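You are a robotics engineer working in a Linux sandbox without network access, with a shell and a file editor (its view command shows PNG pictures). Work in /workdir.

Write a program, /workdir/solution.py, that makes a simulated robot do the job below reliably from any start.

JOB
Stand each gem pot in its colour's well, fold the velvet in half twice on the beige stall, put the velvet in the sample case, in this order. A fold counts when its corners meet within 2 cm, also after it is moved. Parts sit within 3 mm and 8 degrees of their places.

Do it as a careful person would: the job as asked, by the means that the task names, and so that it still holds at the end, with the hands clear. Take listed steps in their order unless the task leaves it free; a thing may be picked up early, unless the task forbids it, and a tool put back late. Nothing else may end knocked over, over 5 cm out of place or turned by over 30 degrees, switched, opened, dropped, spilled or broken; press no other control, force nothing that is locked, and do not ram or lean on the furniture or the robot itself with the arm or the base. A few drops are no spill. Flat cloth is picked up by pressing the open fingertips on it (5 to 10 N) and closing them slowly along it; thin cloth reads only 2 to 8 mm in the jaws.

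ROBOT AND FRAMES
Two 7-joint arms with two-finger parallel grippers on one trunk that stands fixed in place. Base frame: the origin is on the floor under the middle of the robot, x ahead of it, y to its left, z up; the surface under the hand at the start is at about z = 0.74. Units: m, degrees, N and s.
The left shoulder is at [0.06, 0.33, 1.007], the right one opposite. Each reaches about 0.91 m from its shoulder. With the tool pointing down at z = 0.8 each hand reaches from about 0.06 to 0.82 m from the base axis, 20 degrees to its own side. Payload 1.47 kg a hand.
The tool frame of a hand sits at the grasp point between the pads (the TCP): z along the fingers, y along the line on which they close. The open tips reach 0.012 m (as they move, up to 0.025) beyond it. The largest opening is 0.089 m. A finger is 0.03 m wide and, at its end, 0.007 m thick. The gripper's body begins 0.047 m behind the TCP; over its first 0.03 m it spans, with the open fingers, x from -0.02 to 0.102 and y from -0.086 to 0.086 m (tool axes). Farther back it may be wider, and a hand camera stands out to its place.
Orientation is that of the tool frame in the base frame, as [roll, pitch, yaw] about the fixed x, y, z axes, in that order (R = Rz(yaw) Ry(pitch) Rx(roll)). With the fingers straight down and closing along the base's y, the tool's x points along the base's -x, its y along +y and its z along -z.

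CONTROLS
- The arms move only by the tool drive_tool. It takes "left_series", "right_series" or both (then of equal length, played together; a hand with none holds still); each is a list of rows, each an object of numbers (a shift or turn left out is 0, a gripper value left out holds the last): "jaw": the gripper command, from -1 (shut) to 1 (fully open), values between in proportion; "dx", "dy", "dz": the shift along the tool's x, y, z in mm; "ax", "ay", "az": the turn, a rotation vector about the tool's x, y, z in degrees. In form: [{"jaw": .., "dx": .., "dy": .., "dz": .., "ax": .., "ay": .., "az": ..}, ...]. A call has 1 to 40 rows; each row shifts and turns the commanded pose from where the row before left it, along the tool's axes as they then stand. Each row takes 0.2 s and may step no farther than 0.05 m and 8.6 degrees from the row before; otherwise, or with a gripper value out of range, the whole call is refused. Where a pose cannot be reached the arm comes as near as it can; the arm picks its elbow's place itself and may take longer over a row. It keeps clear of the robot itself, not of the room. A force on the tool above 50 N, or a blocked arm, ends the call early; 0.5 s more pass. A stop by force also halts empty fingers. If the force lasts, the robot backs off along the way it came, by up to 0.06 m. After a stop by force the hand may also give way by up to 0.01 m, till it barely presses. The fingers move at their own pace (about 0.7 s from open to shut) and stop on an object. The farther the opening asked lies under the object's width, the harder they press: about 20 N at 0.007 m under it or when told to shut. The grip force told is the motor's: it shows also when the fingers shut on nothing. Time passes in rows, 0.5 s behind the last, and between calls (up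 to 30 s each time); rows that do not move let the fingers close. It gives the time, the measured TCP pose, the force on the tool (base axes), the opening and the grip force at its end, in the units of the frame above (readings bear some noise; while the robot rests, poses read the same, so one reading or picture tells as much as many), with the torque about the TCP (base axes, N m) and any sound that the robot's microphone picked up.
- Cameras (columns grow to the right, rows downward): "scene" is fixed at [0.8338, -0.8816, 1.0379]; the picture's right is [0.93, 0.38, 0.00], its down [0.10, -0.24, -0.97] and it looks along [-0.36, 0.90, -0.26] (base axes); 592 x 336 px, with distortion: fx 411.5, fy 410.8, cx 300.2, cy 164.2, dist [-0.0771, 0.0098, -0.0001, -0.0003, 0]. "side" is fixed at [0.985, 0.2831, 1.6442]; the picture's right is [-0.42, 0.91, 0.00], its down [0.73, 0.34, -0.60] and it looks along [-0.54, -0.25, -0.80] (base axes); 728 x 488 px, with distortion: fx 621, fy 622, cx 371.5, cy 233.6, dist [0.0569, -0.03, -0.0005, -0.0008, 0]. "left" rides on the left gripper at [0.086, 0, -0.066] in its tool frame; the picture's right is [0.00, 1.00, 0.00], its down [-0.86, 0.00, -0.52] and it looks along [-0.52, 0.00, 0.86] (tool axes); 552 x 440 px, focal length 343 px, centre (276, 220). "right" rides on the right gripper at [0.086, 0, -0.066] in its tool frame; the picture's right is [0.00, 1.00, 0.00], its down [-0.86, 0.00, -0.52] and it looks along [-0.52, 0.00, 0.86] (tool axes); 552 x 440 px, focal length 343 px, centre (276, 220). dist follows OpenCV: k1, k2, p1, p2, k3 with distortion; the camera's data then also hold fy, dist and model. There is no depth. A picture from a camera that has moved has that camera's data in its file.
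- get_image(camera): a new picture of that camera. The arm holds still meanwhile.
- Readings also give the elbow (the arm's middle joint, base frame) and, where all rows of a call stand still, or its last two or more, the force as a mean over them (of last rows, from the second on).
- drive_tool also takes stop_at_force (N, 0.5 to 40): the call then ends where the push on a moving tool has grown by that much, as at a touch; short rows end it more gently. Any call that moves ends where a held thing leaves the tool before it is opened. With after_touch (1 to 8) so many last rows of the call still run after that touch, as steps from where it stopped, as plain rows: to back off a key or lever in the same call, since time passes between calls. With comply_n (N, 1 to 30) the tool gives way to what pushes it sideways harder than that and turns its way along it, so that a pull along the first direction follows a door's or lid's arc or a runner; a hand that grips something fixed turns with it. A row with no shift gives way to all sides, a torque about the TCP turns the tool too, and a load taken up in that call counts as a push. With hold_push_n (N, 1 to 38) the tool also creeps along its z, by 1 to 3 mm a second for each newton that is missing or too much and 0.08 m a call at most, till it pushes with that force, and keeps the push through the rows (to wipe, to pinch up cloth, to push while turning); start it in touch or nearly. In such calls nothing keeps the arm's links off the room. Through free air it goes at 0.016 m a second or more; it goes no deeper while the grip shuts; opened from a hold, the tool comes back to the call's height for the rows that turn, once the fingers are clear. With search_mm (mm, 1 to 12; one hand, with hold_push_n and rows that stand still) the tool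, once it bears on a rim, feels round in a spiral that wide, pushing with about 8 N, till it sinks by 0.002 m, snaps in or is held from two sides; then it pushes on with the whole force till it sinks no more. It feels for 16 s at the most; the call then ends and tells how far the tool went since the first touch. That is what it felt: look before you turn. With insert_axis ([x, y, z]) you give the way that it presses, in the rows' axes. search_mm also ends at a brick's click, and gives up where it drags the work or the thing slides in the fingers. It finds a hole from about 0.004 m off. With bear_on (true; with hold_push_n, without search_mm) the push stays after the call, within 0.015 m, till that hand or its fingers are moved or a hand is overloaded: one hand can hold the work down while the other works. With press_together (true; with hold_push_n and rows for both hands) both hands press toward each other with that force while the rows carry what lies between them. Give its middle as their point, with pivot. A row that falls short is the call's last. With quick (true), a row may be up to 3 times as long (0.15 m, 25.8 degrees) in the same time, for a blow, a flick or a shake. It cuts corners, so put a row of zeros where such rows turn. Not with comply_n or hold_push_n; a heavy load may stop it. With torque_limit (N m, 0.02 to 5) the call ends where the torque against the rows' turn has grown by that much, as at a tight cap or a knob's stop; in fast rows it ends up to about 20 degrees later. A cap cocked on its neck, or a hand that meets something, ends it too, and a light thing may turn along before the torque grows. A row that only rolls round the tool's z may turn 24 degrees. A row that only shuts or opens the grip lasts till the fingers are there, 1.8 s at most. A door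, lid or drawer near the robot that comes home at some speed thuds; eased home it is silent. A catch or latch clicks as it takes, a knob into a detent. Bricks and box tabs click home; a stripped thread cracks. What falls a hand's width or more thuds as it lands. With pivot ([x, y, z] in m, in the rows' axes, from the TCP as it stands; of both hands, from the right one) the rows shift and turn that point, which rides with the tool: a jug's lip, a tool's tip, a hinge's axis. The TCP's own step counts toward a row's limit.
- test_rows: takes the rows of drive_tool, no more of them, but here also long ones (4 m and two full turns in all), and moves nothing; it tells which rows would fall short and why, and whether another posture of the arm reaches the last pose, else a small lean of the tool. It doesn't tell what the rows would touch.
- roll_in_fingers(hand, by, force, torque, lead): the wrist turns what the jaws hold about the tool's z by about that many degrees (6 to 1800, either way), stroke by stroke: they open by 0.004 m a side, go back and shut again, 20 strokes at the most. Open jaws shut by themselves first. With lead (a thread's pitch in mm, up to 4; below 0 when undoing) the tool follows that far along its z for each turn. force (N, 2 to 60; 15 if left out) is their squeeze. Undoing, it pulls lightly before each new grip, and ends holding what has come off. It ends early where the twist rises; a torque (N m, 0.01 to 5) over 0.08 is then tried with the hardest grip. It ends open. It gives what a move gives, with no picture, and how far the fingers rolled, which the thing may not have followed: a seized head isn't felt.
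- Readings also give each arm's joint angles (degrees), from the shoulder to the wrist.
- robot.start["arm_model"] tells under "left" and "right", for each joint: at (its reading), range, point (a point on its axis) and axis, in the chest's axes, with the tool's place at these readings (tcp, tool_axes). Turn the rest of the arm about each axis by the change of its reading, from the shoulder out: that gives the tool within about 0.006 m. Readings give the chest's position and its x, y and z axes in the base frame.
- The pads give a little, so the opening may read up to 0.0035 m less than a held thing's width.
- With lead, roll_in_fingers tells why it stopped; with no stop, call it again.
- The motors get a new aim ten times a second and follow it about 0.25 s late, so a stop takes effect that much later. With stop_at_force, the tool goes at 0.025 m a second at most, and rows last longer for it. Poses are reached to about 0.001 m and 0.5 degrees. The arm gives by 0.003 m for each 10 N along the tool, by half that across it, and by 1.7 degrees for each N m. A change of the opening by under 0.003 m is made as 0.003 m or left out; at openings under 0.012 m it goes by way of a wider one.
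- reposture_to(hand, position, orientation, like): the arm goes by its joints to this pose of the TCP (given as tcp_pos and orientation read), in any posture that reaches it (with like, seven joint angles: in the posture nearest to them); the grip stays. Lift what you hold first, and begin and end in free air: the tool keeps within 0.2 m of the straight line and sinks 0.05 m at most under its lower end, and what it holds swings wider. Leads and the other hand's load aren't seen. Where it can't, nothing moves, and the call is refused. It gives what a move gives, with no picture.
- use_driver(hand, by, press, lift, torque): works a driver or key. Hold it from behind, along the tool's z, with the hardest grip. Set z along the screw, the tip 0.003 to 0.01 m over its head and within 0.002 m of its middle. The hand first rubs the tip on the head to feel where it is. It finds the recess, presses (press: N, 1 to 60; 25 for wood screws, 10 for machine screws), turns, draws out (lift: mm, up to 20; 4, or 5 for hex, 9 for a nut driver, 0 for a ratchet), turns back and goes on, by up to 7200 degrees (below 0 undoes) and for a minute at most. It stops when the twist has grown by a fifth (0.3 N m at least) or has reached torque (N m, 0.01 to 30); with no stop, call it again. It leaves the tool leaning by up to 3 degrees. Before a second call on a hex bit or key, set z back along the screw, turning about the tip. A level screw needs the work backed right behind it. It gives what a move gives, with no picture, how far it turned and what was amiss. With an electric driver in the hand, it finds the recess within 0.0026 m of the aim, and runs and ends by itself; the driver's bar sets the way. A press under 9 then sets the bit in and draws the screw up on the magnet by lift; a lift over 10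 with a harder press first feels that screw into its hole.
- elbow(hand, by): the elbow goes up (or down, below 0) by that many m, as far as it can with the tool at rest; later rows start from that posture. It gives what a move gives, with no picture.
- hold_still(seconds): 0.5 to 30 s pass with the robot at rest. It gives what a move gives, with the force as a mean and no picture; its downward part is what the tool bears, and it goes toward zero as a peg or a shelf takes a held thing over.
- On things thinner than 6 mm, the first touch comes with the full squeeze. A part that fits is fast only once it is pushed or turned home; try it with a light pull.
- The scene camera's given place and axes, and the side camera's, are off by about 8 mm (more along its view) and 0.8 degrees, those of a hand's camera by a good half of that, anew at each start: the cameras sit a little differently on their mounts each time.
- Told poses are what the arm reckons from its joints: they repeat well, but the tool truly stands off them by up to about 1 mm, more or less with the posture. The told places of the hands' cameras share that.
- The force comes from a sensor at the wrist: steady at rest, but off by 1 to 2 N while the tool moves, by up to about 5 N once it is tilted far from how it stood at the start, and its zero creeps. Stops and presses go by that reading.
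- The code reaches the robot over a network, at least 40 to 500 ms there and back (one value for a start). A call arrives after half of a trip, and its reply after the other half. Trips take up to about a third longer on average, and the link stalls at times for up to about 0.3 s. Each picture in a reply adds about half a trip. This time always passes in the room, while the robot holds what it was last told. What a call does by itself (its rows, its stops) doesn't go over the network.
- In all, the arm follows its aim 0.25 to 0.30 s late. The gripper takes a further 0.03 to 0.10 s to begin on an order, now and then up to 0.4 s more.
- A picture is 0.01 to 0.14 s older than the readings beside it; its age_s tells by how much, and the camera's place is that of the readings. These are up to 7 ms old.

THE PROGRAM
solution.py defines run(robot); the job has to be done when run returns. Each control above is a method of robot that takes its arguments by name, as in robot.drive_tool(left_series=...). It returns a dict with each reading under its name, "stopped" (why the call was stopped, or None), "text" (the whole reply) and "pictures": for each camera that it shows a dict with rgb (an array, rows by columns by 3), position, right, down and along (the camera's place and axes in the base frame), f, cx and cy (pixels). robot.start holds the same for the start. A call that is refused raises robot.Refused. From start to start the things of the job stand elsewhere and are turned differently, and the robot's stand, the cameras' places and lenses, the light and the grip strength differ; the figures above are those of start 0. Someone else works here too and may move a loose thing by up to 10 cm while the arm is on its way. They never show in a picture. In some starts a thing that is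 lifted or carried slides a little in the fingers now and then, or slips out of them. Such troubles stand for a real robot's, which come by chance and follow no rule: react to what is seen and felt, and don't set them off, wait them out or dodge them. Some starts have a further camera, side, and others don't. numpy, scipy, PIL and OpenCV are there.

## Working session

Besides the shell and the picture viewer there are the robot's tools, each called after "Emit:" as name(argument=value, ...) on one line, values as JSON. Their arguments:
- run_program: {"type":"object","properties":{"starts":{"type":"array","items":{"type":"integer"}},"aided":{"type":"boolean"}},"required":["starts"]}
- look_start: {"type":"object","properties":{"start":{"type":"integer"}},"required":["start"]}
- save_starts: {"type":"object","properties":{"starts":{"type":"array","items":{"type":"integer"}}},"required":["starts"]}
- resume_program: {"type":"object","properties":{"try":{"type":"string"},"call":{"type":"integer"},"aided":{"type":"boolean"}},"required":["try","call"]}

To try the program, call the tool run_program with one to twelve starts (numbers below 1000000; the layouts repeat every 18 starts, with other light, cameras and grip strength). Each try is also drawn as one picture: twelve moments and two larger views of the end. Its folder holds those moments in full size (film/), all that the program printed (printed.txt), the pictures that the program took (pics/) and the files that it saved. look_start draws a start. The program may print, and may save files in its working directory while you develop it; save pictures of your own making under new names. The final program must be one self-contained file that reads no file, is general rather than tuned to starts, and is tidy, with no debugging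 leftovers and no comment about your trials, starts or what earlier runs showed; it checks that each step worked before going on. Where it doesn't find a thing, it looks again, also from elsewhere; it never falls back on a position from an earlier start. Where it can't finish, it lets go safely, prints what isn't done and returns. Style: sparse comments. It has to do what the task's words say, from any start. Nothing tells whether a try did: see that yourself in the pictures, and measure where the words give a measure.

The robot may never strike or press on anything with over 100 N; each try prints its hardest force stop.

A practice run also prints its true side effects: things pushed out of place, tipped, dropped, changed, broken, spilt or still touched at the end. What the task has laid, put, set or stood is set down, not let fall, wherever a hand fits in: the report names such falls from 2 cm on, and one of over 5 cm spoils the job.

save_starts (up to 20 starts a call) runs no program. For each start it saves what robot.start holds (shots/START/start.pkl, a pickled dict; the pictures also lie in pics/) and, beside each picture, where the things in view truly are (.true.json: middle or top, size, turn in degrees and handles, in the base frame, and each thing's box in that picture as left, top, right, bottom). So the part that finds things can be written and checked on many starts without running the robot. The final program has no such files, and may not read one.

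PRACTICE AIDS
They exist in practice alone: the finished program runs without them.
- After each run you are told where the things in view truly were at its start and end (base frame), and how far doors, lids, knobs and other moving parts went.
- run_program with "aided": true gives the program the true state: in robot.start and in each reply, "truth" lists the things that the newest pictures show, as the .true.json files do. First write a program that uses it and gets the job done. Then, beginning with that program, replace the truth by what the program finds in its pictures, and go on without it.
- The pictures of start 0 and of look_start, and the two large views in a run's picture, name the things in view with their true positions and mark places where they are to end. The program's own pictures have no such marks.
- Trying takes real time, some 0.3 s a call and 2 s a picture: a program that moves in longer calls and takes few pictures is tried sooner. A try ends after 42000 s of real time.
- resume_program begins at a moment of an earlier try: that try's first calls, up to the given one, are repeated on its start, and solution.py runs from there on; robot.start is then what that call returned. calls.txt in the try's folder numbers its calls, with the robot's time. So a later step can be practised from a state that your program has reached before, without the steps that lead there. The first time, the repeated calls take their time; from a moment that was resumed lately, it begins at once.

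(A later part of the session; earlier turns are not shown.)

```bash
cd /workdir && ls && ls src dev && wc -l src/*.py && cat src/a_head.py src/b_rig.py
```

```text
__pycache__
dev
pics
runs
shots
solution.py
src
start0
dev:
b.sh
cl.py
crop.py
dbg.py
e1.py
e10.py
e11.py
e12.py
e13.py
e14.py
e15.py
e16.py
e17.py
e2.py
e3.py
e4.py
e5.py
e6.py
e7.py
e8.py
e9.py
hand.png
k.py
lib0.py
lib1.py
m.png
mont.py
mounts.pkl
off.py
r1.py
r2.py
r3.py
r4.py
r5.py
r6.py
r7.py
r8.py
r9.py
r_pots.py
side.png
t.py
t_cal.py
t_case.py
t_col.py
t_edge.py
t_find.py
t_lid.py
t_reach.py
t_vel.py
v.sh
v1.py
v2.py

src:
a_head.py
b_rig.py
c_view.py
d_find.py
e_pots.py
f_velvet.py
g_main.py
   68 src/a_head.py
  181 src/b_rig.py
  152 src/c_view.py
  243 src/d_find.py
  215 src/e_pots.py
  272 src/f_velvet.py
   20 src/g_main.py
 1151 total
"""Stands the gem pots in their wells, folds the velvet twice and lays it in the sample case."""
import contextlib
import itertools

import cv2
import numpy as np
from scipy import ndimage
from scipy.optimize import least_squares, linear_sum_assignment
from scipy.spatial.transform import Rotation as Rot

HANDS = ('left', 'right')
SIDE = {'left': 1, 'right': -1}
TABLE = 0.74
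OPEN = 0.089
UP = np.array([0., 0., 1.])
CAM_AT = np.array([0.086, 0., -0.066])
CAM_AXES = Rot.from_matrix([[0, -0.854, -0.52], [1, 0, 0], [0, -0.52, 0.854]])


class Trouble(Exception):
    pass


# ---------------------------------------------------------------- geometry

def unit(v):
    v = np.asarray(v, float)
    return v / np.linalg.norm(v)


def at(p, z=0.):
    return np.array([p[0], p[1], z], float)


def heading(v):
    return float(np.degrees(np.arctan2(v[1], v[0])))


def toward(angle):
    return np.array([np.cos(np.radians(angle)), np.sin(np.radians(angle)), 0.])


def wrap(angle, period=360):
    return (angle + period / 2) % period - period / 2


def gap(p, q):
    return float(np.hypot(p[0] - q[0], p[1] - q[1]))


def spin(angle):
    return Rot.from_euler('z', angle, degrees=True)


def pointing(yaw, lean=0., way=None):
    """Tool pointing down with its camera side toward yaw; the fingertips lean toward way."""
    axis = toward((yaw if way is None else way) - 90)
    return Rot.from_rotvec(lean * axis, degrees=True) * spin(yaw) * Rot.from_euler('x', 180, degrees=True)


def tip_length(width):
    """How far the fingertips stand beyond the TCP; they swing on 55 mm links."""
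    return np.sqrt(0.055 ** 2 - (width / 2 - 0.0085) ** 2) - 0.0292


def by_tips(p, R, width=0.):
    return np.asarray(p) - R.apply([0, 0, tip_length(width)])


# ---------------------------------------------------------------- moving

class Arm:
    """Kinematics of one arm, for choosing poses and postures that it can take."""

    def __init__(self, model, chest):
        self.zero, self.limits = np.radians(model['at']), np.radians(model['range'])
        self.points, self.tcp = np.array(model['point']) + chest, np.array(model['tcp']) + chest
        self.axes = np.array([unit(a) for a in model['axis']])
        self.tool = np.array(model['tool_axes']).T
        self.shoulder = self.points[0]

    def forward(self, q):
        R, t, points, axes = np.eye(3), np.zeros(3), [], []
        turns = Rot.from_rotvec(self.axes * (q - self.zero)[:, None]).as_matrix()
        for point, axis, turn in zip(self.points, self.axes, turns):
            points.append(R @ point + t)
            axes.append(R @ axis)
            t, R = t + R @ (point - turn @ point), R @ turn
        return R @ self.tcp + t, R @ self.tool, np.array(points), np.array(axes)

    def solve(self, p, R):
        """Joint angles for a pose, with the elbow up as far as may be; None if out of reach."""
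        R = R.as_matrix()
        wrist = p - 0.25 * R[:, 2] - self.shoulder
        if np.linalg.norm(wrist) > 0.72:
            return None
        for swivel in (0, 0.6, -0.6):
            q = np.array([self.axes[0][2] * np.arctan2(wrist[1], wrist[0]) - swivel, 0.2, swivel, 2, 0, 0.9, 0])
            _, now, _, axes = self.forward(q)
            q[6] = np.arctan2(np.cross(now[:, 0], R[:, 0]) @ axes[6], now[:, 0] @ R[:, 0])
            for step in range(50):
                tcp, now, points, axes = self.forward(q)
                miss = np.r_[p - tcp, 0.3 * Rot.from_matrix(R @ now.T).as_rotvec()]
                if np.linalg.norm(miss) < 2e-4:
                    return np.degrees(q)
                keep = 0.1 * (step < 25)
                J = np.vstack([np.cross(axes, tcp - points).T, 0.3 * axes.T, keep * np.eye(7)[2]])
                d = np.linalg.solve(J.T @ J + 1e-4 * np.eye(7), J.T @ np.r_[miss, keep * (swivel - q[2])])
                q = np.clip(q + d * 0.4 / max(np.abs(d).max(), 0.4), self.limits[:, 0] + 0.05, self.limits[:, 1] - 0.05)
        return None


class Rig:
    """The robot, moved by poses in the base frame."""

    HIGH = TABLE + 0.13

    def __init__(self, robot):
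        self.robot, self.state = robot, robot.start
        if 'left_tcp_pos' not in self.state: self.state = robot.hold_still(seconds=0.5)  #D
        chest = np.array(self.state['chest position'])
        self.arms = {h: Arm(robot.start['arm_model'][h], chest) for h in HANDS}
        self.aim = {h: self.pose(h) for h in HANDS}
        self.mounts = {h: np.zeros(6) for h in HANDS}

    def pose(self, hand):
        return (np.array(self.state[hand + '_tcp_pos']),
                Rot.from_euler('xyz', self.state[hand + '_orientation'], degrees=True))

    def width(self, hand):
        return max(self.state[hand + '_width'], 0.)

    def reaches(self, hand, p, R):
        return self.arms[hand].solve(p, R) is not None

    @staticmethod
    def row(shift=(0, 0, 0), turn=(0, 0, 0), width=None):
        row = dict(zip(('dx', 'dy', 'dz', 'ax', 'ay', 'az'), map(float, [*np.multiply(shift, 1000), *turn])))
        if width is not None:
            row['jaw'] = float(np.clip(2 * width / OPEN - 1, -1, 1))
        return row

    def drive(self, rows, **options):
        """Plays the rows and tells why they were stopped, if they were."""
        self.state = self.robot.drive_tool(**{h + '_series': r for h, r in rows.items()}, **options)
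        for hand in rows:
            p, R = self.aim[hand]
            for r in rows[hand]:
                p = p + R.apply([r['dx'], r['dy'], r['dz']]) / 1000
                R = R * Rot.from_rotvec([r['ax'], r['ay'], r['az']], degrees=True)
            q, S = self.pose(hand)
            astray = np.linalg.norm(p - q) > 0.006 or (R.inv() * S).magnitude() > 0.04
            self.aim[hand] = (q, S) if astray or self.state['stopped'] or 'hold_push_n' in options else (p, R)
            open('log.txt', 'a').write(f"{self.state['time']} {hand} {len(rows[hand])} {mm(q)} {mm(q - p, 1)} {mm(self.width(hand))} {options}\n")  #D
            if np.linalg.norm(p - q) > 0.009 and not options: print('   astray', hand, mm(p), mm(q - p), round(np.degrees((R.inv() * S).magnitude()), 1))  #D
        if self.state['stopped'] and 'stop_at_force' not in options: print('   STOP', self.state['time'], self.state['stopped'][:110])  #D
        if 'passed its limit' in (self.state['stopped'] or ''):
            raise Trouble('a hand ran into something')
        return self.state['stopped']

    def follow(self, stations, step=0.04, turn=8., **options):
        """Straight from station to station; each maps hands to (place, attitude[, opening])."""
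        last = dict(self.aim)
        rows = {h: [] for h in stations[0]}
        for station in stations:
            moves = {h: (s[0] - last[h][0], (last[h][1].inv() * s[1]).as_rotvec(degrees=True)) for h, s in station.items()}
            n = int(max(max(np.linalg.norm(d) / step, np.linalg.norm(a) / turn) for d, a in moves.values())) + 1
            for h, (d, a) in moves.items():
                for k in range(n):
                    R = last[h][1] * Rot.from_rotvec(a * k / n, degrees=True)
                    rows[h].append(self.row(R.inv().apply(d / n), a / n, *station[h][2:]))
                last[h] = station[h][:2]
        for k in range(0, max(map(len, rows.values())), 40):
            if self.drive({h: r[k:k + 40] for h, r in rows.items()}, **options):
                break
        return self.state['stopped']

    def move(self, hand, *stations, **options):
        return self.follow([{hand: s} for s in stations], **options)

    def grip(self, hands, width, rows=2):
        return self.drive({h: [self.row(width=width)] * rows for h in hands})

    def trim(self, poses, within=0.0006):
        """Takes out what the arms are left off by after a move."""
        for _ in range(2):
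            if all(gap(self.pose(h)[0], p) < within for h, (p, _) in poses.items()):
                break
            self.aim.update({h: (self.pose(h)[0], self.aim[h][1]) for h in poses})
            self.follow([poses])
        self.aim.update({h: (self.pose(h)[0], self.aim[h][1]) for h in poses})

    def rise(self, hand, z=HIGH):
        for _ in range(2):
            p, R = self.aim[hand]
            if p[2] < z - 0.01:
                self.move(hand, (at(p, z), R))

    def travel(self, hand, p, R, width=OPEN):
        """Takes an empty hand to a pose by way of free air, into a good posture."""
        over = at(p, max(p[2], self.HIGH))
        joints = self.arms[hand].solve(over, R)
        if joints is None:
            return False
        self.rise(hand)
        try:
            self.state = self.robot.reposture_to(hand=hand, position=over.tolist(), like=joints.tolist(),
                                                 orientation=R.as_euler('xyz', degrees=True).tolist())
        except self.robot.Refused as why:  #D
            print('   refused', hand, mm(over), str(why)[:150]); return False  #D
        except self.robot.Refused:
            return False
        arrived = np.linalg.norm(self.pose(hand)[0] - over) < 0.006
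        if not arrived: print('   travel short', hand, mm(over), self.state['stopped'])  #D
        self.aim[hand] = (over, R) if arrived else self.pose(hand)
        if arrived and (p[2] < self.HIGH or abs(self.width(hand) - width) > 0.004):
            return not self.move(hand, (p, R, width), (p, R, width))
        return arrived

    def park(self, hand):
        p = np.array([0.36, SIDE[hand] * 0.55, TABLE + 0.25])
        if gap(self.aim[hand][0], p) > 0.02:
            self.travel(hand, p, pointing(SIDE[hand] * 60))

    def withdraw(self):
        """Sets down whatever is still held and takes both hands clear."""
        for hand in HANDS:
            with contextlib.suppress(Trouble, self.robot.Refused):
                if self.state[hand + '_grasp_force'] > 5 and self.width(hand) > 0.001:
                    p, R = self.aim[hand]
                    self.move(hand, (at(p, min(p[2], TABLE + 0.03)), R), step=0.005, stop_at_force=4)
                    self.grip([hand], self.width(hand) + 0.015)
                self.park(hand)

    def picture(self, camera):
        picture = self.robot.get_image(camera=camera)['pictures'][camera]
        if camera in HANDS:
            return View(picture, camera, self.width(camera), self.mounts[camera])
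        return View(picture)

    def look(self, hand, target, yaw, lean, distance):
        """A picture with the target in its middle, from this side or the nearest that can be reached."""
        for turn, tilt in ((0, 0), (0, -12), (0, 12), (30, 0), (-30, 0), (60, 0), (-60, 0), (-yaw, 45 - lean)):
            R = pointing(yaw + turn, lean + tilt)
            p = at(target, TABLE) - distance * (R * CAM_AXES).apply(UP) - R.apply(CAM_AT)
            if np.linalg.norm(p - self.aim[hand][0]) < 0.005 or self.travel(hand, p, R):
                return [self.picture(hand)]
        return []
```

```bash
cd /workdir && cat src/c_view.py src/d_find.py
```

```text
# ---------------------------------------------------------------- cameras

class Grid:
    """A level raster whose rows run along x and columns along y."""

    def __init__(self, middle, half, cell):
        self.cell = cell
        self.origin = np.asarray(middle[:2], float) - half
        self.shape = tuple(np.round(2 * np.broadcast_to(half, 2) / cell).astype(int) + 1)

    def place(self, index):
        return self.origin + np.asarray(index) * self.cell

    def index(self, p):
        return (np.asarray(p)[..., :2] - self.origin) / self.cell

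    def points(self, z):
        xy = self.place(np.moveaxis(np.indices(self.shape), 0, -1))
        return np.dstack([xy, np.full(self.shape, z)])


class View:
    """A picture with its camera; mount is the camera's shift and turn in its own axes."""

    def __init__(self, picture, hand=None, width=OPEN, mount=np.zeros(6)):
        self.rgb = np.asarray(picture['rgb'], np.float32)
        self.hand, self.width, self.shades = hand, width, None
        self.f = np.array([picture['f'], picture.get('fy', picture['f'])])
        self.centre = np.array([picture['cx'], picture['cy']]) - 0.5
        self.dist = picture.get('dist', np.zeros(5))
        axes = np.array([picture[k] for k in ('right', 'down', 'along')]).T
        self.told = np.array(picture['position'], float), Rot.from_matrix(axes)
        self.correct(mount)

    def correct(self, mount):
        p, R = self.told
        self.eye = p + R.apply(mount[:3])
        self.axes = (R * Rot.from_rotvec(mount[3:])).as_matrix()

    def project(self, points):
        q = (np.asarray(points) - self.eye) @ self.axes
        xy = np.clip(q[..., :2] / np.maximum(q[..., 2:], 1e-3), -1.2, 1.2)
        r2 = np.minimum((xy ** 2).sum(-1, keepdims=True), 1.2)
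        return xy * (1 + self.dist[0] * r2 + self.dist[1] * r2 ** 2) * self.f + self.centre

    def hit(self, pixels, z):
        xy = (np.asarray(pixels, float) - self.centre) / self.f
        ray = np.concatenate([xy, np.ones_like(xy[..., :1])], -1) @ self.axes.T
        return self.eye + ray * (z - self.eye[2]) / ray[..., 2:]

    def clear(self):
        """The pixels that the hand's own fingers don't hide."""
        mask = np.ones(self.rgb.shape[:2], np.uint8)
        if self.hand is None:
            return mask
        p, R = self.told
        w, end = self.width / 2, tip_length(self.width)
        for side in (1, -1):
            for out, z in ((0.008, (end, end - 0.03)), (0.016, (end - 0.018, end - 0.05)),
                           (0.03, (end - 0.036, end - 0.07)), (0.06, (end - 0.05, end - 0.07))):
                box = np.array(list(itertools.product((-0.017, 0.017), (side * w, side * (w + out)), z)))
                pixels = self.project(p + (R * CAM_AXES.inv()).apply(box - CAM_AT))
                cv2.fillConvexPoly(mask, cv2.convexHull(pixels.astype(np.int32)), 0)
        return cv2.erode(mask, np.ones((13, 13), np.uint8))

    def sample(self, points, image=None):
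        """The picture's values at a 2-D array of points, and which of them it shows."""
        uv = self.project(points).astype(np.float32)
        values = cv2.remap(self.rgb if image is None else image, uv, None, cv2.INTER_LINEAR,
                           borderMode=cv2.BORDER_REPLICATE)
        return values, cv2.remap(self.clear(), uv, None, cv2.INTER_NEAREST) > 0


def blur(image, sigma):
    return cv2.GaussianBlur(np.asarray(image, np.float32), (0, 0), sigma)


def tint(rgb):
    """Red and blue against green, as logarithms: the same in light and shade."""
    log = np.log(np.asarray(rgb, np.float32) + 8)
    return log[..., [0, 2]] - log[..., [1]]


def felt_tint(rgb, seen):
    t = tint(blur(rgb, 1.5))[seen]
    beige = t[(t[:, 0] > -0.06) & (t[:, 0] < 0.3) & (t[:, 1] < -0.03) & (t[:, 1] > -0.6)]
    return np.median(beige, 0) if len(beige) > 200 else np.array([0.12, -0.28])


def peak(score):
    i = np.array(np.unravel_index(np.argmax(score), score.shape))
    fine = i.astype(float)
    for k, step in enumerate(np.eye(2, dtype=int)):
        if 0 < i[k] < score.shape[k] - 1:
            a, b, c = score[tuple(i - step)], score[tuple(i)], score[tuple(i + step)]
            fine[k] += 0.5 * (a - c) / min(a - 2 * b + c, -1e-9)
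    return fine, float(score[tuple(i)])


def felt_matches(views, grid, avoid, reach, half=14):
    """Pairs of pixels that show the same spot of the stall's mottled felt."""
    points = grid.points(TABLE)
    maps = []
    for view in views:
        rgb, seen = view.sample(points)
        seen &= np.linalg.norm(points - view.eye, axis=-1) < 1.7 * (view.eye[2] - TABLE)
        seen &= np.linalg.norm(tint(blur(rgb, 1.5)) - felt_tint(rgb, seen), axis=-1) < 0.15
        seen &= ~avoid(points)
        grey = np.log(rgb.mean(-1) + 8)
        mottle = np.clip(blur(grey, 1) - blur(grey, 5), -0.08, 0.08) * seen
        maps.append((mottle, ndimage.minimum_filter(seen, 2 * half + 5)))
    rim = half + reach
    matches = []
    for a, b in itertools.combinations(range(len(views)), 2):
        both = maps[a][1] & maps[b][1]
        found = []
        for i, j in np.argwhere(both[rim:-rim:half, rim:-rim:half]) * half + rim:
            score = cv2.matchTemplate(maps[b][0][i - rim:i + rim + 1, j - rim:j + rim + 1],
                                      maps[a][0][i - half:i + half + 1, j - half:j + half + 1], cv2.TM_CCOEFF_NORMED)
            where, best = peak(score)
            if best > 0.65 and np.abs(where - reach).max() < reach:
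                found.append([views[a].project(points[i, j]),
                              views[b].project(points[i, j] + at((where - reach) * grid.cell))])
        if len(found) >= 3:
            matches.append((views[a], views[b], np.array(found)))
    return matches


def fit_mounts(views, middle, avoid):
    """How each hand's camera really sits: all its views must agree on the felt."""
    scale = np.tile([0.003] * 3 + [0.006] * 3, 2)
    x = np.zeros(12)

    def apply(x):
        mounts = dict(zip(HANDS, (x * scale).reshape(2, 6)))
        for view in views:
            view.correct(mounts[view.hand])
        return mounts

    def misfit(x):
        apply(x)
        parts = [(a.hit(uv[:, 0], TABLE) - b.hit(uv[:, 1], TABLE))[:, :2].ravel() / 0.001 for a, b, uv in matches]
        return np.concatenate([0.3 * x] + [np.arcsinh(r) / (1 + np.abs(r) / 30) * np.sqrt(20 / (len(r) + 20)) for r in parts])

    for reach in (20, 4):
        matches = felt_matches(views, Grid(middle, (0.39, 0.66), 0.0015), avoid, reach)
        x = least_squares(misfit, x).x
        mounts = apply(x)
    support = {h: sum(a.hand == b.hand == h for a, b, _ in matches) for h in HANDS}
    return mounts, support


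# ---------------------------------------------------------------- finding things

COLOURS = ('red', 'yellow', 'green', 'blue', 'black')
POT_RADIUS, POT_HEIGHT, LID_HEIGHT = 0.015, 0.0335, 0.011
WELL_RADIUS, WELL_PITCH = 0.0158, 0.047
CASE_FLOOR, BLOCK_TOP, WALL_TOP = TABLE + 0.006, TABLE + 0.018, TABLE + 0.03


def ramp(x, zero, one):
    return np.clip((x - zero) / (one - zero), 0, 1)


def shades(view):
    """For each material, how much each pixel looks like it, with the felt as white balance."""
    if view.shades is None:
        rgb, seen = blur(view.rgb, 0.7), view.clear() > 0
        if view.hand is None:
            stall, seen = view.sample(Grid((0.55, 0), (0.15, 0.45), 0.005).points(TABLE))
        else:
            stall = rgb
        felt = felt_tint(stall, seen)
        bare = seen & (np.linalg.norm(tint(stall) - felt, axis=-1) < 0.1)
        level = np.median(stall.mean(-1)[bare]) if bare.sum() > 200 else 140
        r, b = np.moveaxis(tint(rgb) - felt, -1, 0)
        light = np.log((rgb.mean(-1) + 8) / (level + 8))
        s = {'red': ramp(r, 0.3, 0.55) * ramp(b, 0.45, 0.3) * ramp(b, -0.3, -0.15),
             'yellow': ramp(-b - 1.5 * r, 0.08, 0.26) * ramp(r, -0.1, 0),
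             'green': ramp(r, -0.15, -0.35) * ramp(b, 0.2, 0.05),
             'blue': ramp(b, 0.3, 0.5) * ramp(r, 0.06, -0.03),
             'black': ramp(light, -0.4, -0.9) * ramp(np.abs(r), 0.2, 0.12) * ramp(np.abs(b - 0.12), 0.3, 0.2),
             'velvet': ramp(b, 0.2, 0.45) * ramp(r, -0.05, 0.03),
             'felt': ramp(np.hypot(r, b), 0.16, 0.08) * ramp(light, -0.8, -0.5)}
        s['wood'] = ramp(r - 0.5 * b, 0.1, 0.2) * ramp(b, 0.02, -0.05) * (1 - s['yellow']) * (1 - s['red'])
        view.shades = {name: m.astype(np.float32) for name, m in s.items()}
    return view.shades


class Case:
    """The sample case; its own x runs from the middle well into the bay."""

    def __init__(self, middle, yaw):
        self.middle, self.yaw = at(middle), yaw

    def point(self, x, y, z=0.):
        return self.middle + spin(self.yaw).apply([x, y, z])

    def own(self, points):
        return (np.asarray(points) - self.middle) @ spin(self.yaw).as_matrix()

    def well(self, k):
        return self.point(0, (k - 2) * WELL_PITCH)

    def bay(self):
        return self.point(0.143, 0)

    def clearance(self, points):
        out = np.abs(self.own(points)[..., :2] - (0.111, 0)) - (0.153, 0.121)
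        return np.linalg.norm(np.maximum(out, 0), axis=-1) + np.minimum(out.max(-1), 0)


def find_case(views):
    """A rough place: where a wooden block and three thin walls best explain the views."""
    grid = Grid((0.55, -0.1), (0.62, 0.72), 0.005)
    wood = []
    for z in (BLOCK_TOP, WALL_TOP - 0.006):
        samples = [view.sample(grid.points(z), shades(view)['wood']) for view in views]
        total = sum(m * seen for m, seen in samples) / np.maximum(sum(seen * 1. for _, seen in samples), 1)
        wood.append(blur(total, 1))
    felt = np.max([np.prod(view.sample(grid.points(CASE_FLOOR), shades(view)['felt']), 0) for view in views], 0)
    best = 0, None
    for yaw in range(-40, 41, 4):
        x, y, _ = np.moveaxis(Case((0, 0), yaw).own(Grid((0, 0), 0.31, grid.cell).points(0)), -1, 0)
        y, square = np.abs(y), np.maximum(np.abs(x - 0.143), np.abs(y))
        block = (x > -0.02) & (x < 0.028) & (y < 0.12)
        beside = (np.abs(x) < 0.04) & (np.abs(y - 0.16) < 0.02) | (np.abs(x - 0.06) < 0.015) & (y < 0.08)
        walls = (x > 0.04) & (np.abs(square - 0.118) < 0.006)
        around = (x > 0.04) & (np.abs(np.abs(square - 0.118) - 0.04) < 0.01)
        inside = square < 0.07
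        kernels = block / block.sum() - beside / beside.sum(), walls / walls.sum() - around / around.sum(), inside / inside.sum()
        parts = [cv2.filter2D(m.astype(np.float32), -1, k, borderType=cv2.BORDER_CONSTANT) for m, k in zip(wood + [felt], kernels)]
        where, score = peak(np.prod(np.maximum(parts, 0), 0))
        if score > best[0]:
            best = score, Case(grid.place(where), yaw)
    return best


def edge_contrast(view, inner, outer, shifts):
    """How unlike the colours on the two sides of an outline are, for each shift and outline point."""
    a, seen_a = view.sample(inner + shifts[:, None])
    b, seen_b = view.sample(outer + shifts[:, None])
    return np.linalg.norm(a - b, axis=-1), seen_a & seen_b


def fit_case(view, case, filled=(), reach=0.02):
    """The case's exact place, from the edges of its tags and empty wells; None if it isn't there."""
    edge, normal = [], []
    for k in range(5):
        y = (k - 2) * WELL_PITCH
        if k not in filled:
            normal += [toward(a) for a in range(0, 360, 15)]
            edge += [(0, y, BLOCK_TOP) + WELL_RADIUS * toward(a) for a in range(0, 360, 15)]
        for s, t in itertools.product((1, -1), (-0.7, -0.25, 0.25, 0.7)):
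            normal += [(s, 0, 0), (0, s, 0)]
            edge += [(-0.029 + 0.007 * s, y + 0.017 * t, BLOCK_TOP), (-0.029 + 0.007 * t, y + 0.017 * s, BLOCK_TOP)]
    edge, normal = np.array(edge), np.array(normal)
    for half, cell, turns in ((reach, 0.001, np.arange(-5, 5.1, 1)), (0.0015, 0.00025, np.arange(-0.8, 0.81, 0.2))):
        grid, best = Grid(case.middle, half, cell), None
        for yaw in case.yaw + turns:
            inner, outer = (spin(yaw).apply(edge + s * 0.0012 * normal) for s in (-1, 1))
            contrast, seen = edge_contrast(view, inner, outer, grid.points(0).reshape(-1, 3))
            total = (np.sqrt(contrast) * seen).sum(1) / (seen.sum(1) + 10)
            where, score = peak(total.reshape(grid.shape))
            if best is None or score > best[0]:
                k = np.argmax(total)
                best = score, Case(grid.place(where), yaw), contrast[k][seen[k]]
        _, case, contrast = best
    return case if len(contrast) >= 32 and np.mean(contrast > 15) > 0.8 else None


def read_tags(views, case):
    """Which well each colour belongs in."""
    spots = np.array([[case.point(-0.029, (k - 2) * WELL_PITCH + y, BLOCK_TOP) for y in (-0.01, 0, 0.01)] for k in range(5)])
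    votes = [sum(np.prod(view.sample(spots, shades(view)[c]), 0).mean(1) for view in views) for c in COLOURS]
    return dict(zip(COLOURS, linear_sum_assignment(np.array(votes), maximize=True)[1]))


def spot_lid(views, colour, grid, z, allowed):
    """The place that looks most like a lid of this colour: a patch of its size and no more."""
    points = grid.points(z)
    radius = np.linalg.norm(Grid((0, 0), 0.034, grid.cell).points(0), axis=-1)
    disc, ring = (radius < 0.015).astype(np.float32), (np.abs(radius - 0.029) < 0.004).astype(np.float32)
    total, count = np.zeros(grid.shape), np.zeros(grid.shape)
    for view in views:
        like, seen = view.sample(points, shades(view)[colour])
        ground = view.sample(points, sum(shades(view)[m] for m in ('felt', 'velvet', 'wood')))[0]
        whole = cv2.erode(seen.astype(np.uint8), disc.astype(np.uint8)) > 0
        score = cv2.filter2D(like, -1, disc / disc.sum() - 2 * ring / ring.sum())
        total += whole * np.maximum(score, 0) * ramp(cv2.filter2D(ground, -1, ring / ring.sum()), 0.1, 0.35)
        count += whole
    where, score = peak(total / (count + 0.3) * allowed(points))
    return at(grid.place(where), z), score


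def fit_lid(view, colour, top, reach=0.007):
    """The middle of an upright lid's top, by its outline, and the share of that outline found."""
    normal = np.array([toward(a) for a in range(0, 360, 8)])
    far = normal @ (top - view.eye) > 0
    rim = POT_RADIUS * normal - np.outer(~far, LID_HEIGHT * UP)
    grid = Grid(top, reach, 0.00035)
    shifts = grid.points(top[2]).reshape(-1, 3)
    contrast, seen = edge_contrast(view, rim - 0.0008 * normal, rim + 0.0008 * normal, shifts)
    inner, outer = (view.sample(rim + d * normal + shifts[:, None], shades(view)[colour])[0] for d in (-0.001, 0.002))
    step = np.maximum(inner - outer, 0) * seen
    total = (np.sqrt(contrast) * (step + 0.2 * seen) * np.where(far, 1, 0.5)).sum(1)
    k = np.argmax(total)
    return at(grid.place(peak(total.reshape(grid.shape))[0]), top[2]), float(np.mean((step[k] > 0.15) & (contrast[k] > 15)))


class Outline:
    """The velvet as seen from above; its corners go round anticlockwise."""

    def __init__(self, mask, seen, grid):
        contour = max(cv2.findContours(mask.astype(np.uint8), cv2.RETR_EXTERNAL, cv2.CHAIN_APPROX_NONE)[0], key=cv2.contourArea)
        index = contour[:, 0, ::-1]
        self.edge = np.c_[grid.place(index), np.zeros(len(index))]
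        self.area = cv2.contourArea(contour) * grid.cell ** 2
        self.whole = np.mean(ndimage.minimum_filter(seen, 7, mode='constant')[tuple(index.T)]) > 0.97
        box = cv2.boxPoints(cv2.minAreaRect(index.astype(np.float32)))
        yaw = wrap(heading(box[1] - box[0]), 90)
        self.corners = np.array([self.edge[np.argmax(self.edge @ toward(yaw + a))] for a in (135, 225, 315, 45)])
        self.middle = self.corners.mean(0)
        sides = np.roll(self.corners, -1, 0) - self.corners
        self.sides = np.linalg.norm(sides, axis=1)
        self.yaw = heading(sum(spin(90 - 90 * k).apply(side) for k, side in enumerate(sides)))

    def side(self, way):
        """The two corners of the side that faces this way."""
        k = int(round((way - self.yaw) / 90 + 2)) % 4
        return self.corners[k], self.corners[(k + 1) % 4]

    def border(self, p, way):
        """Where a line through p, going this way, leaves the velvet."""
        along, across = ((self.edge - at(p)) @ toward(a) for a in (way, way + 90))
        near = np.abs(across) <= max(0.008, np.abs(across).min())
        outer = near & (along > along[near].max() - 0.015)
        return at(p) + np.median(along[outer]) * toward(way)

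    def shown(self, view):
        """Whether the view still shows the velvet on this outline."""
        inward = self.middle - self.edge
        inward *= 0.014 / np.linalg.norm(inward, axis=1, keepdims=True)
        like, seen = view.sample(self.edge + TABLE * UP + [inward, -inward], shades(view)['velvet'])
        steps = (like[0] - like[1])[seen.all(0)]
        return len(steps) > 20 and np.mean(steps > 0.3) > 0.7


def find_velvet(views, grid, z=TABLE + 0.0015):
    points = grid.points(z)
    total, weight = np.zeros(grid.shape), np.zeros(grid.shape)
    for view in views:
        like, seen = view.sample(points, shades(view)['velvet'])
        trust = seen * (0.3 / np.linalg.norm(points - view.eye, axis=-1)) ** 8
        total += trust * like
        weight += trust
    mask = ndimage.binary_opening(total > 0.5 * weight)
    if not mask.any():
        return None
    outline = Outline(mask, weight > 0, grid)
    return outline if outline.area > 0.006 else None



class Rim:
    """An edge of the stall: a point on it and the way that leads out over it."""

    def __init__(self, point, way):
        self.point, self.way, self.out = at(point), way, toward(way)

    def beyond(self, p):
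        return (np.asarray(p) - self.point) @ self.out

    def crossing(self, p, way):
        return at(p) - self.beyond(at(p)) / (toward(way) @ self.out) * toward(way)


def find_rim(view, way):
    """The stall's edge that faces about this way: where the felt's wooden border ends."""
    s = shades(view)
    points = Grid(view.eye, 0.4, 0.002).points(TABLE)
    step = np.ones(points.shape[:2], bool)
    for offset, image in ((-0.04, s['felt'] + s['velvet']), (-0.004, s['wood']), (0.004, 1 - s['wood'] - s['felt'] - s['velvet'])):
        like, seen = view.sample(points + offset * toward(way), image)
        step &= seen & (like > 0.5)
    points, on = points[step], []
    for angle in range(way - 12, way + 13):
        along = points @ toward(angle)
        counts, bins = np.histogram(along, np.arange(-1.2, 1.2, 0.004))
        on = max(on, points[np.abs(along - bins[np.argmax(counts)] - 0.002) < 0.008], key=len)
    if len(on) < 150:
        return None
    along = np.linalg.svd(on - on.mean(0), full_matrices=False)[2][0]
    return Rim(on.mean(0), way + wrap(heading(along) - 90 - way, 180))
```

```bash
cd /workdir && cat src/e_pots.py
```

```text
# ---------------------------------------------------------------- the stall

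class Stall:
    """What is known of the stall: found by looking round, and checked again before each use."""

    def __init__(self, rig):
        self.rig = rig
        first = [View(p, c if c in HANDS else None) for c, p in rig.robot.start['pictures'].items()]
        rig.park('left')
        self.case = self.seek_case(first)
        self.views = self.calibrate([view for view in first if view.hand])
        self.measure_case(self.views)
        self.wells = read_tags(self.views, self.case)
        self.near, self.end = self.seek_rims()
        print('rims', mm(self.spot(0, 0) - self.case.middle), round(self.near.way, 1), round(self.end.way, 1))  #D

    def spot(self, inward, along):
        """The place so far from the stall's near edge and from its left end."""
        return self.near.crossing(self.end.point, self.end.way + 90) - inward * self.near.out - along * self.end.out

    def seek_rims(self):
        """The stall's near edge and its left end."""
        near = end = None
        for x, y in ((0.02, 0.82), (0.08, 0.72), (-0.02, 0.92), (0.15, 0.85), (0, 0.6)):
            for view in self.rig.look('left', self.case.middle + (x, y, 0), 0, 20, 0.4):
                near, end = near or find_rim(view, 180), end or find_rim(view, 90)
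            if near and end:
                self.rig.park('left')
                return near, end
        raise Trouble("the stall's edges were not found")

    def seek_case(self, views):
        for y in (-0.3, -0.1, -0.5, None):
            score, case = find_case(views)
            if score > 0.2:
                return case
            if y is not None:
                views = views + self.rig.look('right', (0.5, y), 0, 20, 0.45)
        raise Trouble('the sample case was not found')

    def calibrate(self, views):
        rig = self.rig
        targets = {'right': self.case.point(0.12, 0.2), 'left': self.case.point(0.12, 0.74)}
        sides = {'right': [(0, 20, 0.43), (75, 5, 0.32), (0, 0, 0.21), (-90, 15, 0.38)],
                 'left': [(-75, 5, 0.32), (0, 0, 0.21), (90, 15, 0.38)]}
        for attempt in range(3):
            for hand in HANDS:
                for side in sides[hand]:
                    views = views + rig.look(hand, targets[hand] + attempt * np.array([0.03, 0.04, 0]), *side)
                if hand == 'left':
                    rig.park(hand)
            rig.mounts, support = fit_mounts(views, self.case.point(0.2, 0.3), lambda p: self.case.clearance(p) < 0.03)
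            open('mounts.txt', 'w').write(repr({h: m.tolist() for h, m in rig.mounts.items()}))  #D
            if min(support.values()) >= 3:
                return views
        raise Trouble('the hand cameras could not be calibrated')

    def measure_case(self, views, filled=()):
        """Finds the case exactly, looking for it anew if it has been moved."""
        for attempt in range(3):
            for view in sorted(views, key=lambda v: np.linalg.norm(v.eye - self.case.point(0, 0, TABLE)))[:4]:
                case = fit_case(view, self.case, filled)
                if case and self.tags_in_row(view, case):
                    self.case = case
                    return
            wide = self.rig.look('right', self.case.point(0.08, 0), (0, -60, 40)[attempt], 15, 0.46)
            self.case = self.seek_case(wide)
            views = wide + self.rig.look('right', self.case.point(0, 0), -90, 12, 0.28)
        raise Trouble('the wells were not found')

    def watch_case(self):
        """Measures the filled case from its right, which leaves the way over it free."""
        self.measure_case(self.rig.look('right', self.case.point(0.03, 0), 90, 60, 0.4), range(5))

    @staticmethod
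    def tags_in_row(view, case):
        """Guards against a fit that is off by a whole well."""
        beside = np.array([[case.point(0.022, (k - 2) * WELL_PITCH, BLOCK_TOP) for k in (0, 4)]])
        felt, seen = view.sample(beside, shades(view)['felt'])
        return not (felt * seen > 0.6).any()


# ---------------------------------------------------------------- the pots

class Pots:
    HAND = 'right'
    AJAR = 0.046
    STANDING, SEATED = TABLE + POT_HEIGHT, CASE_FLOOR + POT_HEIGHT
    CARRIED = SEATED + POT_HEIGHT + 0.008

    def __init__(self, stall):
        self.stall, self.rig = stall, stall.rig
        self.done = set()
        self.places = {}
        for colour in COLOURS:
            self.spot(colour, stall.views)

    def filled(self):
        return [self.stall.wells[colour] for colour in self.done]

    def spot(self, colour, views):
        case = self.stall.case
        p, score = spot_lid(views, colour, Grid(case.point(0.2, 0.25), (0.28, 0.5), 0.002),
                            self.STANDING - LID_HEIGHT / 2, lambda p: case.clearance(p) > 0.008)
        if score > 0.25:
            self.places[colour] = at(p, self.STANDING)
        return score > 0.25

    def seek(self, colour):
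        case = self.stall.case
        targets = [case.point(x, y) for x, y in ((0.05, 0.25), (0.3, 0.25), (0.05, 0.55), (0.3, 0.55), (0.15, -0.15))]
        if colour in self.places:
            targets.insert(0, self.places.pop(colour))
        for yaw, target in itertools.product((-45, 20), targets):
            if self.spot(colour, self.rig.look(self.HAND, target, yaw, 8, 0.36)):
                return
        raise Trouble(f'the {colour} pot was not found')

    @staticmethod
    def holding(top, yaw, lean):
        """The pose in which the fingers hold the lid of an upright pot."""
        R, a = pointing(yaw, lean), np.radians(lean)
        beyond = (0.012 - 0.015 * np.sin(a)) / np.cos(a)
        return by_tips(top - 0.006 * UP + R.apply([0, 0, beyond]), R, 2 * POT_RADIUS), R

    def room(self, colour, yaw):
        """How far the opened fingers stay from the other pots and the case."""
        fingers = self.places[colour] + spin(yaw).apply(list(itertools.product((-0.015, 0, 0.015), (-0.033, 0.033), [0])))
        others = [np.linalg.norm((fingers - p)[:, :2], axis=1).min() - POT_RADIUS for c, p in self.places.items() if c != colour]
        return min(others + [self.stall.case.clearance(fingers).min(), 0.012])

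    def plan(self, colour):
        """The yaw and lean to take a pot with: as upright as its distance allows, and clear of its neighbours."""
        top = self.places[colour]
        options = [(lean + 0.08 * abs(yaw + 90) - 3000 * self.room(colour, yaw), yaw, lean)
                   for lean in (0, 12, 24, 36) for yaw in range(-135, 106, 15)]
        for _, yaw, lean in sorted(options):
            if all(self.rig.reaches(self.HAND, *self.holding(top + z * UP, yaw, lean)) for z in (0, 0.1)):
                return yaw, lean
        raise Trouble(f'the {colour} pot is out of reach')

    def pick(self, colour):
        rig, hand = self.rig, self.HAND
        if colour not in self.places:
            self.seek(colour)
        yaw, lean = self.plan(colour)
        planned = self.places[colour]
        if not rig.travel(hand, *self.holding(planned + 0.055 * UP, yaw, lean), 0.07):
            raise Trouble(f'the hand cannot get to the {colour} pot')
        view = rig.picture(hand)
        if not self.spot(colour, [view]):
            self.seek(colour)
            return None
        top, found = fit_lid(view, colour, self.places[colour])
        print(colour, yaw, lean, 'lid', mm(top - true_pot(rig, colour), 1)[:2], round(found, 2), 'moved', mm(gap(top, planned)))  #D
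        if gap(top, planned) > 0.015:
            return None
        over, on = self.holding(top + 0.028 * UP, yaw, lean), self.holding(top, yaw, lean)
        rig.move(hand, (*over, self.AJAR), (*over, self.AJAR))
        if not rig.move(hand, on, step=0.005, stop_at_force=8):
            rig.trim({hand: on})
            rig.move(hand, *[(*rig.aim[hand], w) for w in (0.038, 0.031, 0.02, 0.02)])
            if self.has_pot():
                return yaw, lean, rig.pose(hand)[0] - on[0]
        rig.grip([hand], self.AJAR)
        rig.rise(hand)
        return None

    def has_pot(self):
        return 0.024 < self.rig.width(self.HAND) < 0.036

    def insert(self, colour, yaw, lean, offset):
        rig, hand, stall = self.rig, self.HAND, self.stall
        start, k = self.places.pop(colour), stall.wells[colour]
        turns = sorted((-90, 90), key=lambda a: abs(a - yaw)) + [-120, 120, -60, 60]
        yaws = [stall.case.yaw + a for a in turns]
        end = next((a for a in yaws if rig.reaches(hand, *self.holding(at(stall.case.well(k), self.SEATED), a, lean))), yaws[0])

        def over_well(z):
            return self.holding(at(stall.case.well(k), z) + spin(end - yaw).apply(offset), end, lean)

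        in_hand(rig, colour, 'gripped')  #D
        rig.move(hand, self.holding(at(start, self.CARRIED), yaw, lean), over_well(self.CARRIED), over_well(self.CARRIED), step=0.025)
        in_hand(rig, colour, 'carried')  #D
        if not self.has_pot():
            return False
        case = fit_case(rig.picture(hand), stall.case, self.filled() + [k], reach=0.008)
        print('   case', case and (mm(case.well(k) - true_well(rig, k), 1)[:2], round(case.yaw, 1)), 'was', mm(stall.case.well(k) - true_well(rig, k), 1)[:2], np.round(rig.state[hand + '_joint angles']))  #D
        stall.case = case or stall.case
        rim = BLOCK_TOP + POT_HEIGHT
        rig.move(hand, over_well(rim + 0.007), step=0.01)
        rig.trim({hand: over_well(rim + 0.007)})
        print('   pot-well', mm(true_pot(rig, colour) - true_well(rig, k), 1)[:2], end=' ')  #D
        rig.move(hand, over_well(self.SEATED - 0.006), step=0.002, stop_at_force=4)
        print('depth', mm(rig.pose(hand)[0][2] - over_well(self.SEATED)[0][2], 1), rig.state[hand + '_wrist_force'])  #D
        if rig.pose(hand)[0][2] > over_well(self.SEATED + 0.004)[0][2]:
            down = rig.aim[hand][1].inv().apply(-UP).tolist()
            rig.drive({hand: [rig.row()] * 6}, hold_push_n=8, search_mm=4, insert_axis=down)
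            print('   searched', mm(rig.pose(hand)[0] - over_well(self.SEATED)[0], 1))  #D
        rig.grip([hand], 0.042)
        rig.rise(hand)
        return True

    def run(self):
        for _ in range(12):
            todo = [c for c in COLOURS if c not in self.done]
            if not todo:
                self.rig.look(self.HAND, self.stall.case.point(0, 0), 0, 0, 0.24)
                return
            colour = max(todo, key=lambda c: max(self.room(c, a) for a in range(0, 180, 15)) if c in self.places else 1)
            grasp = self.pick(colour)
            if grasp and self.insert(colour, *grasp):
                self.done.add(colour)
```

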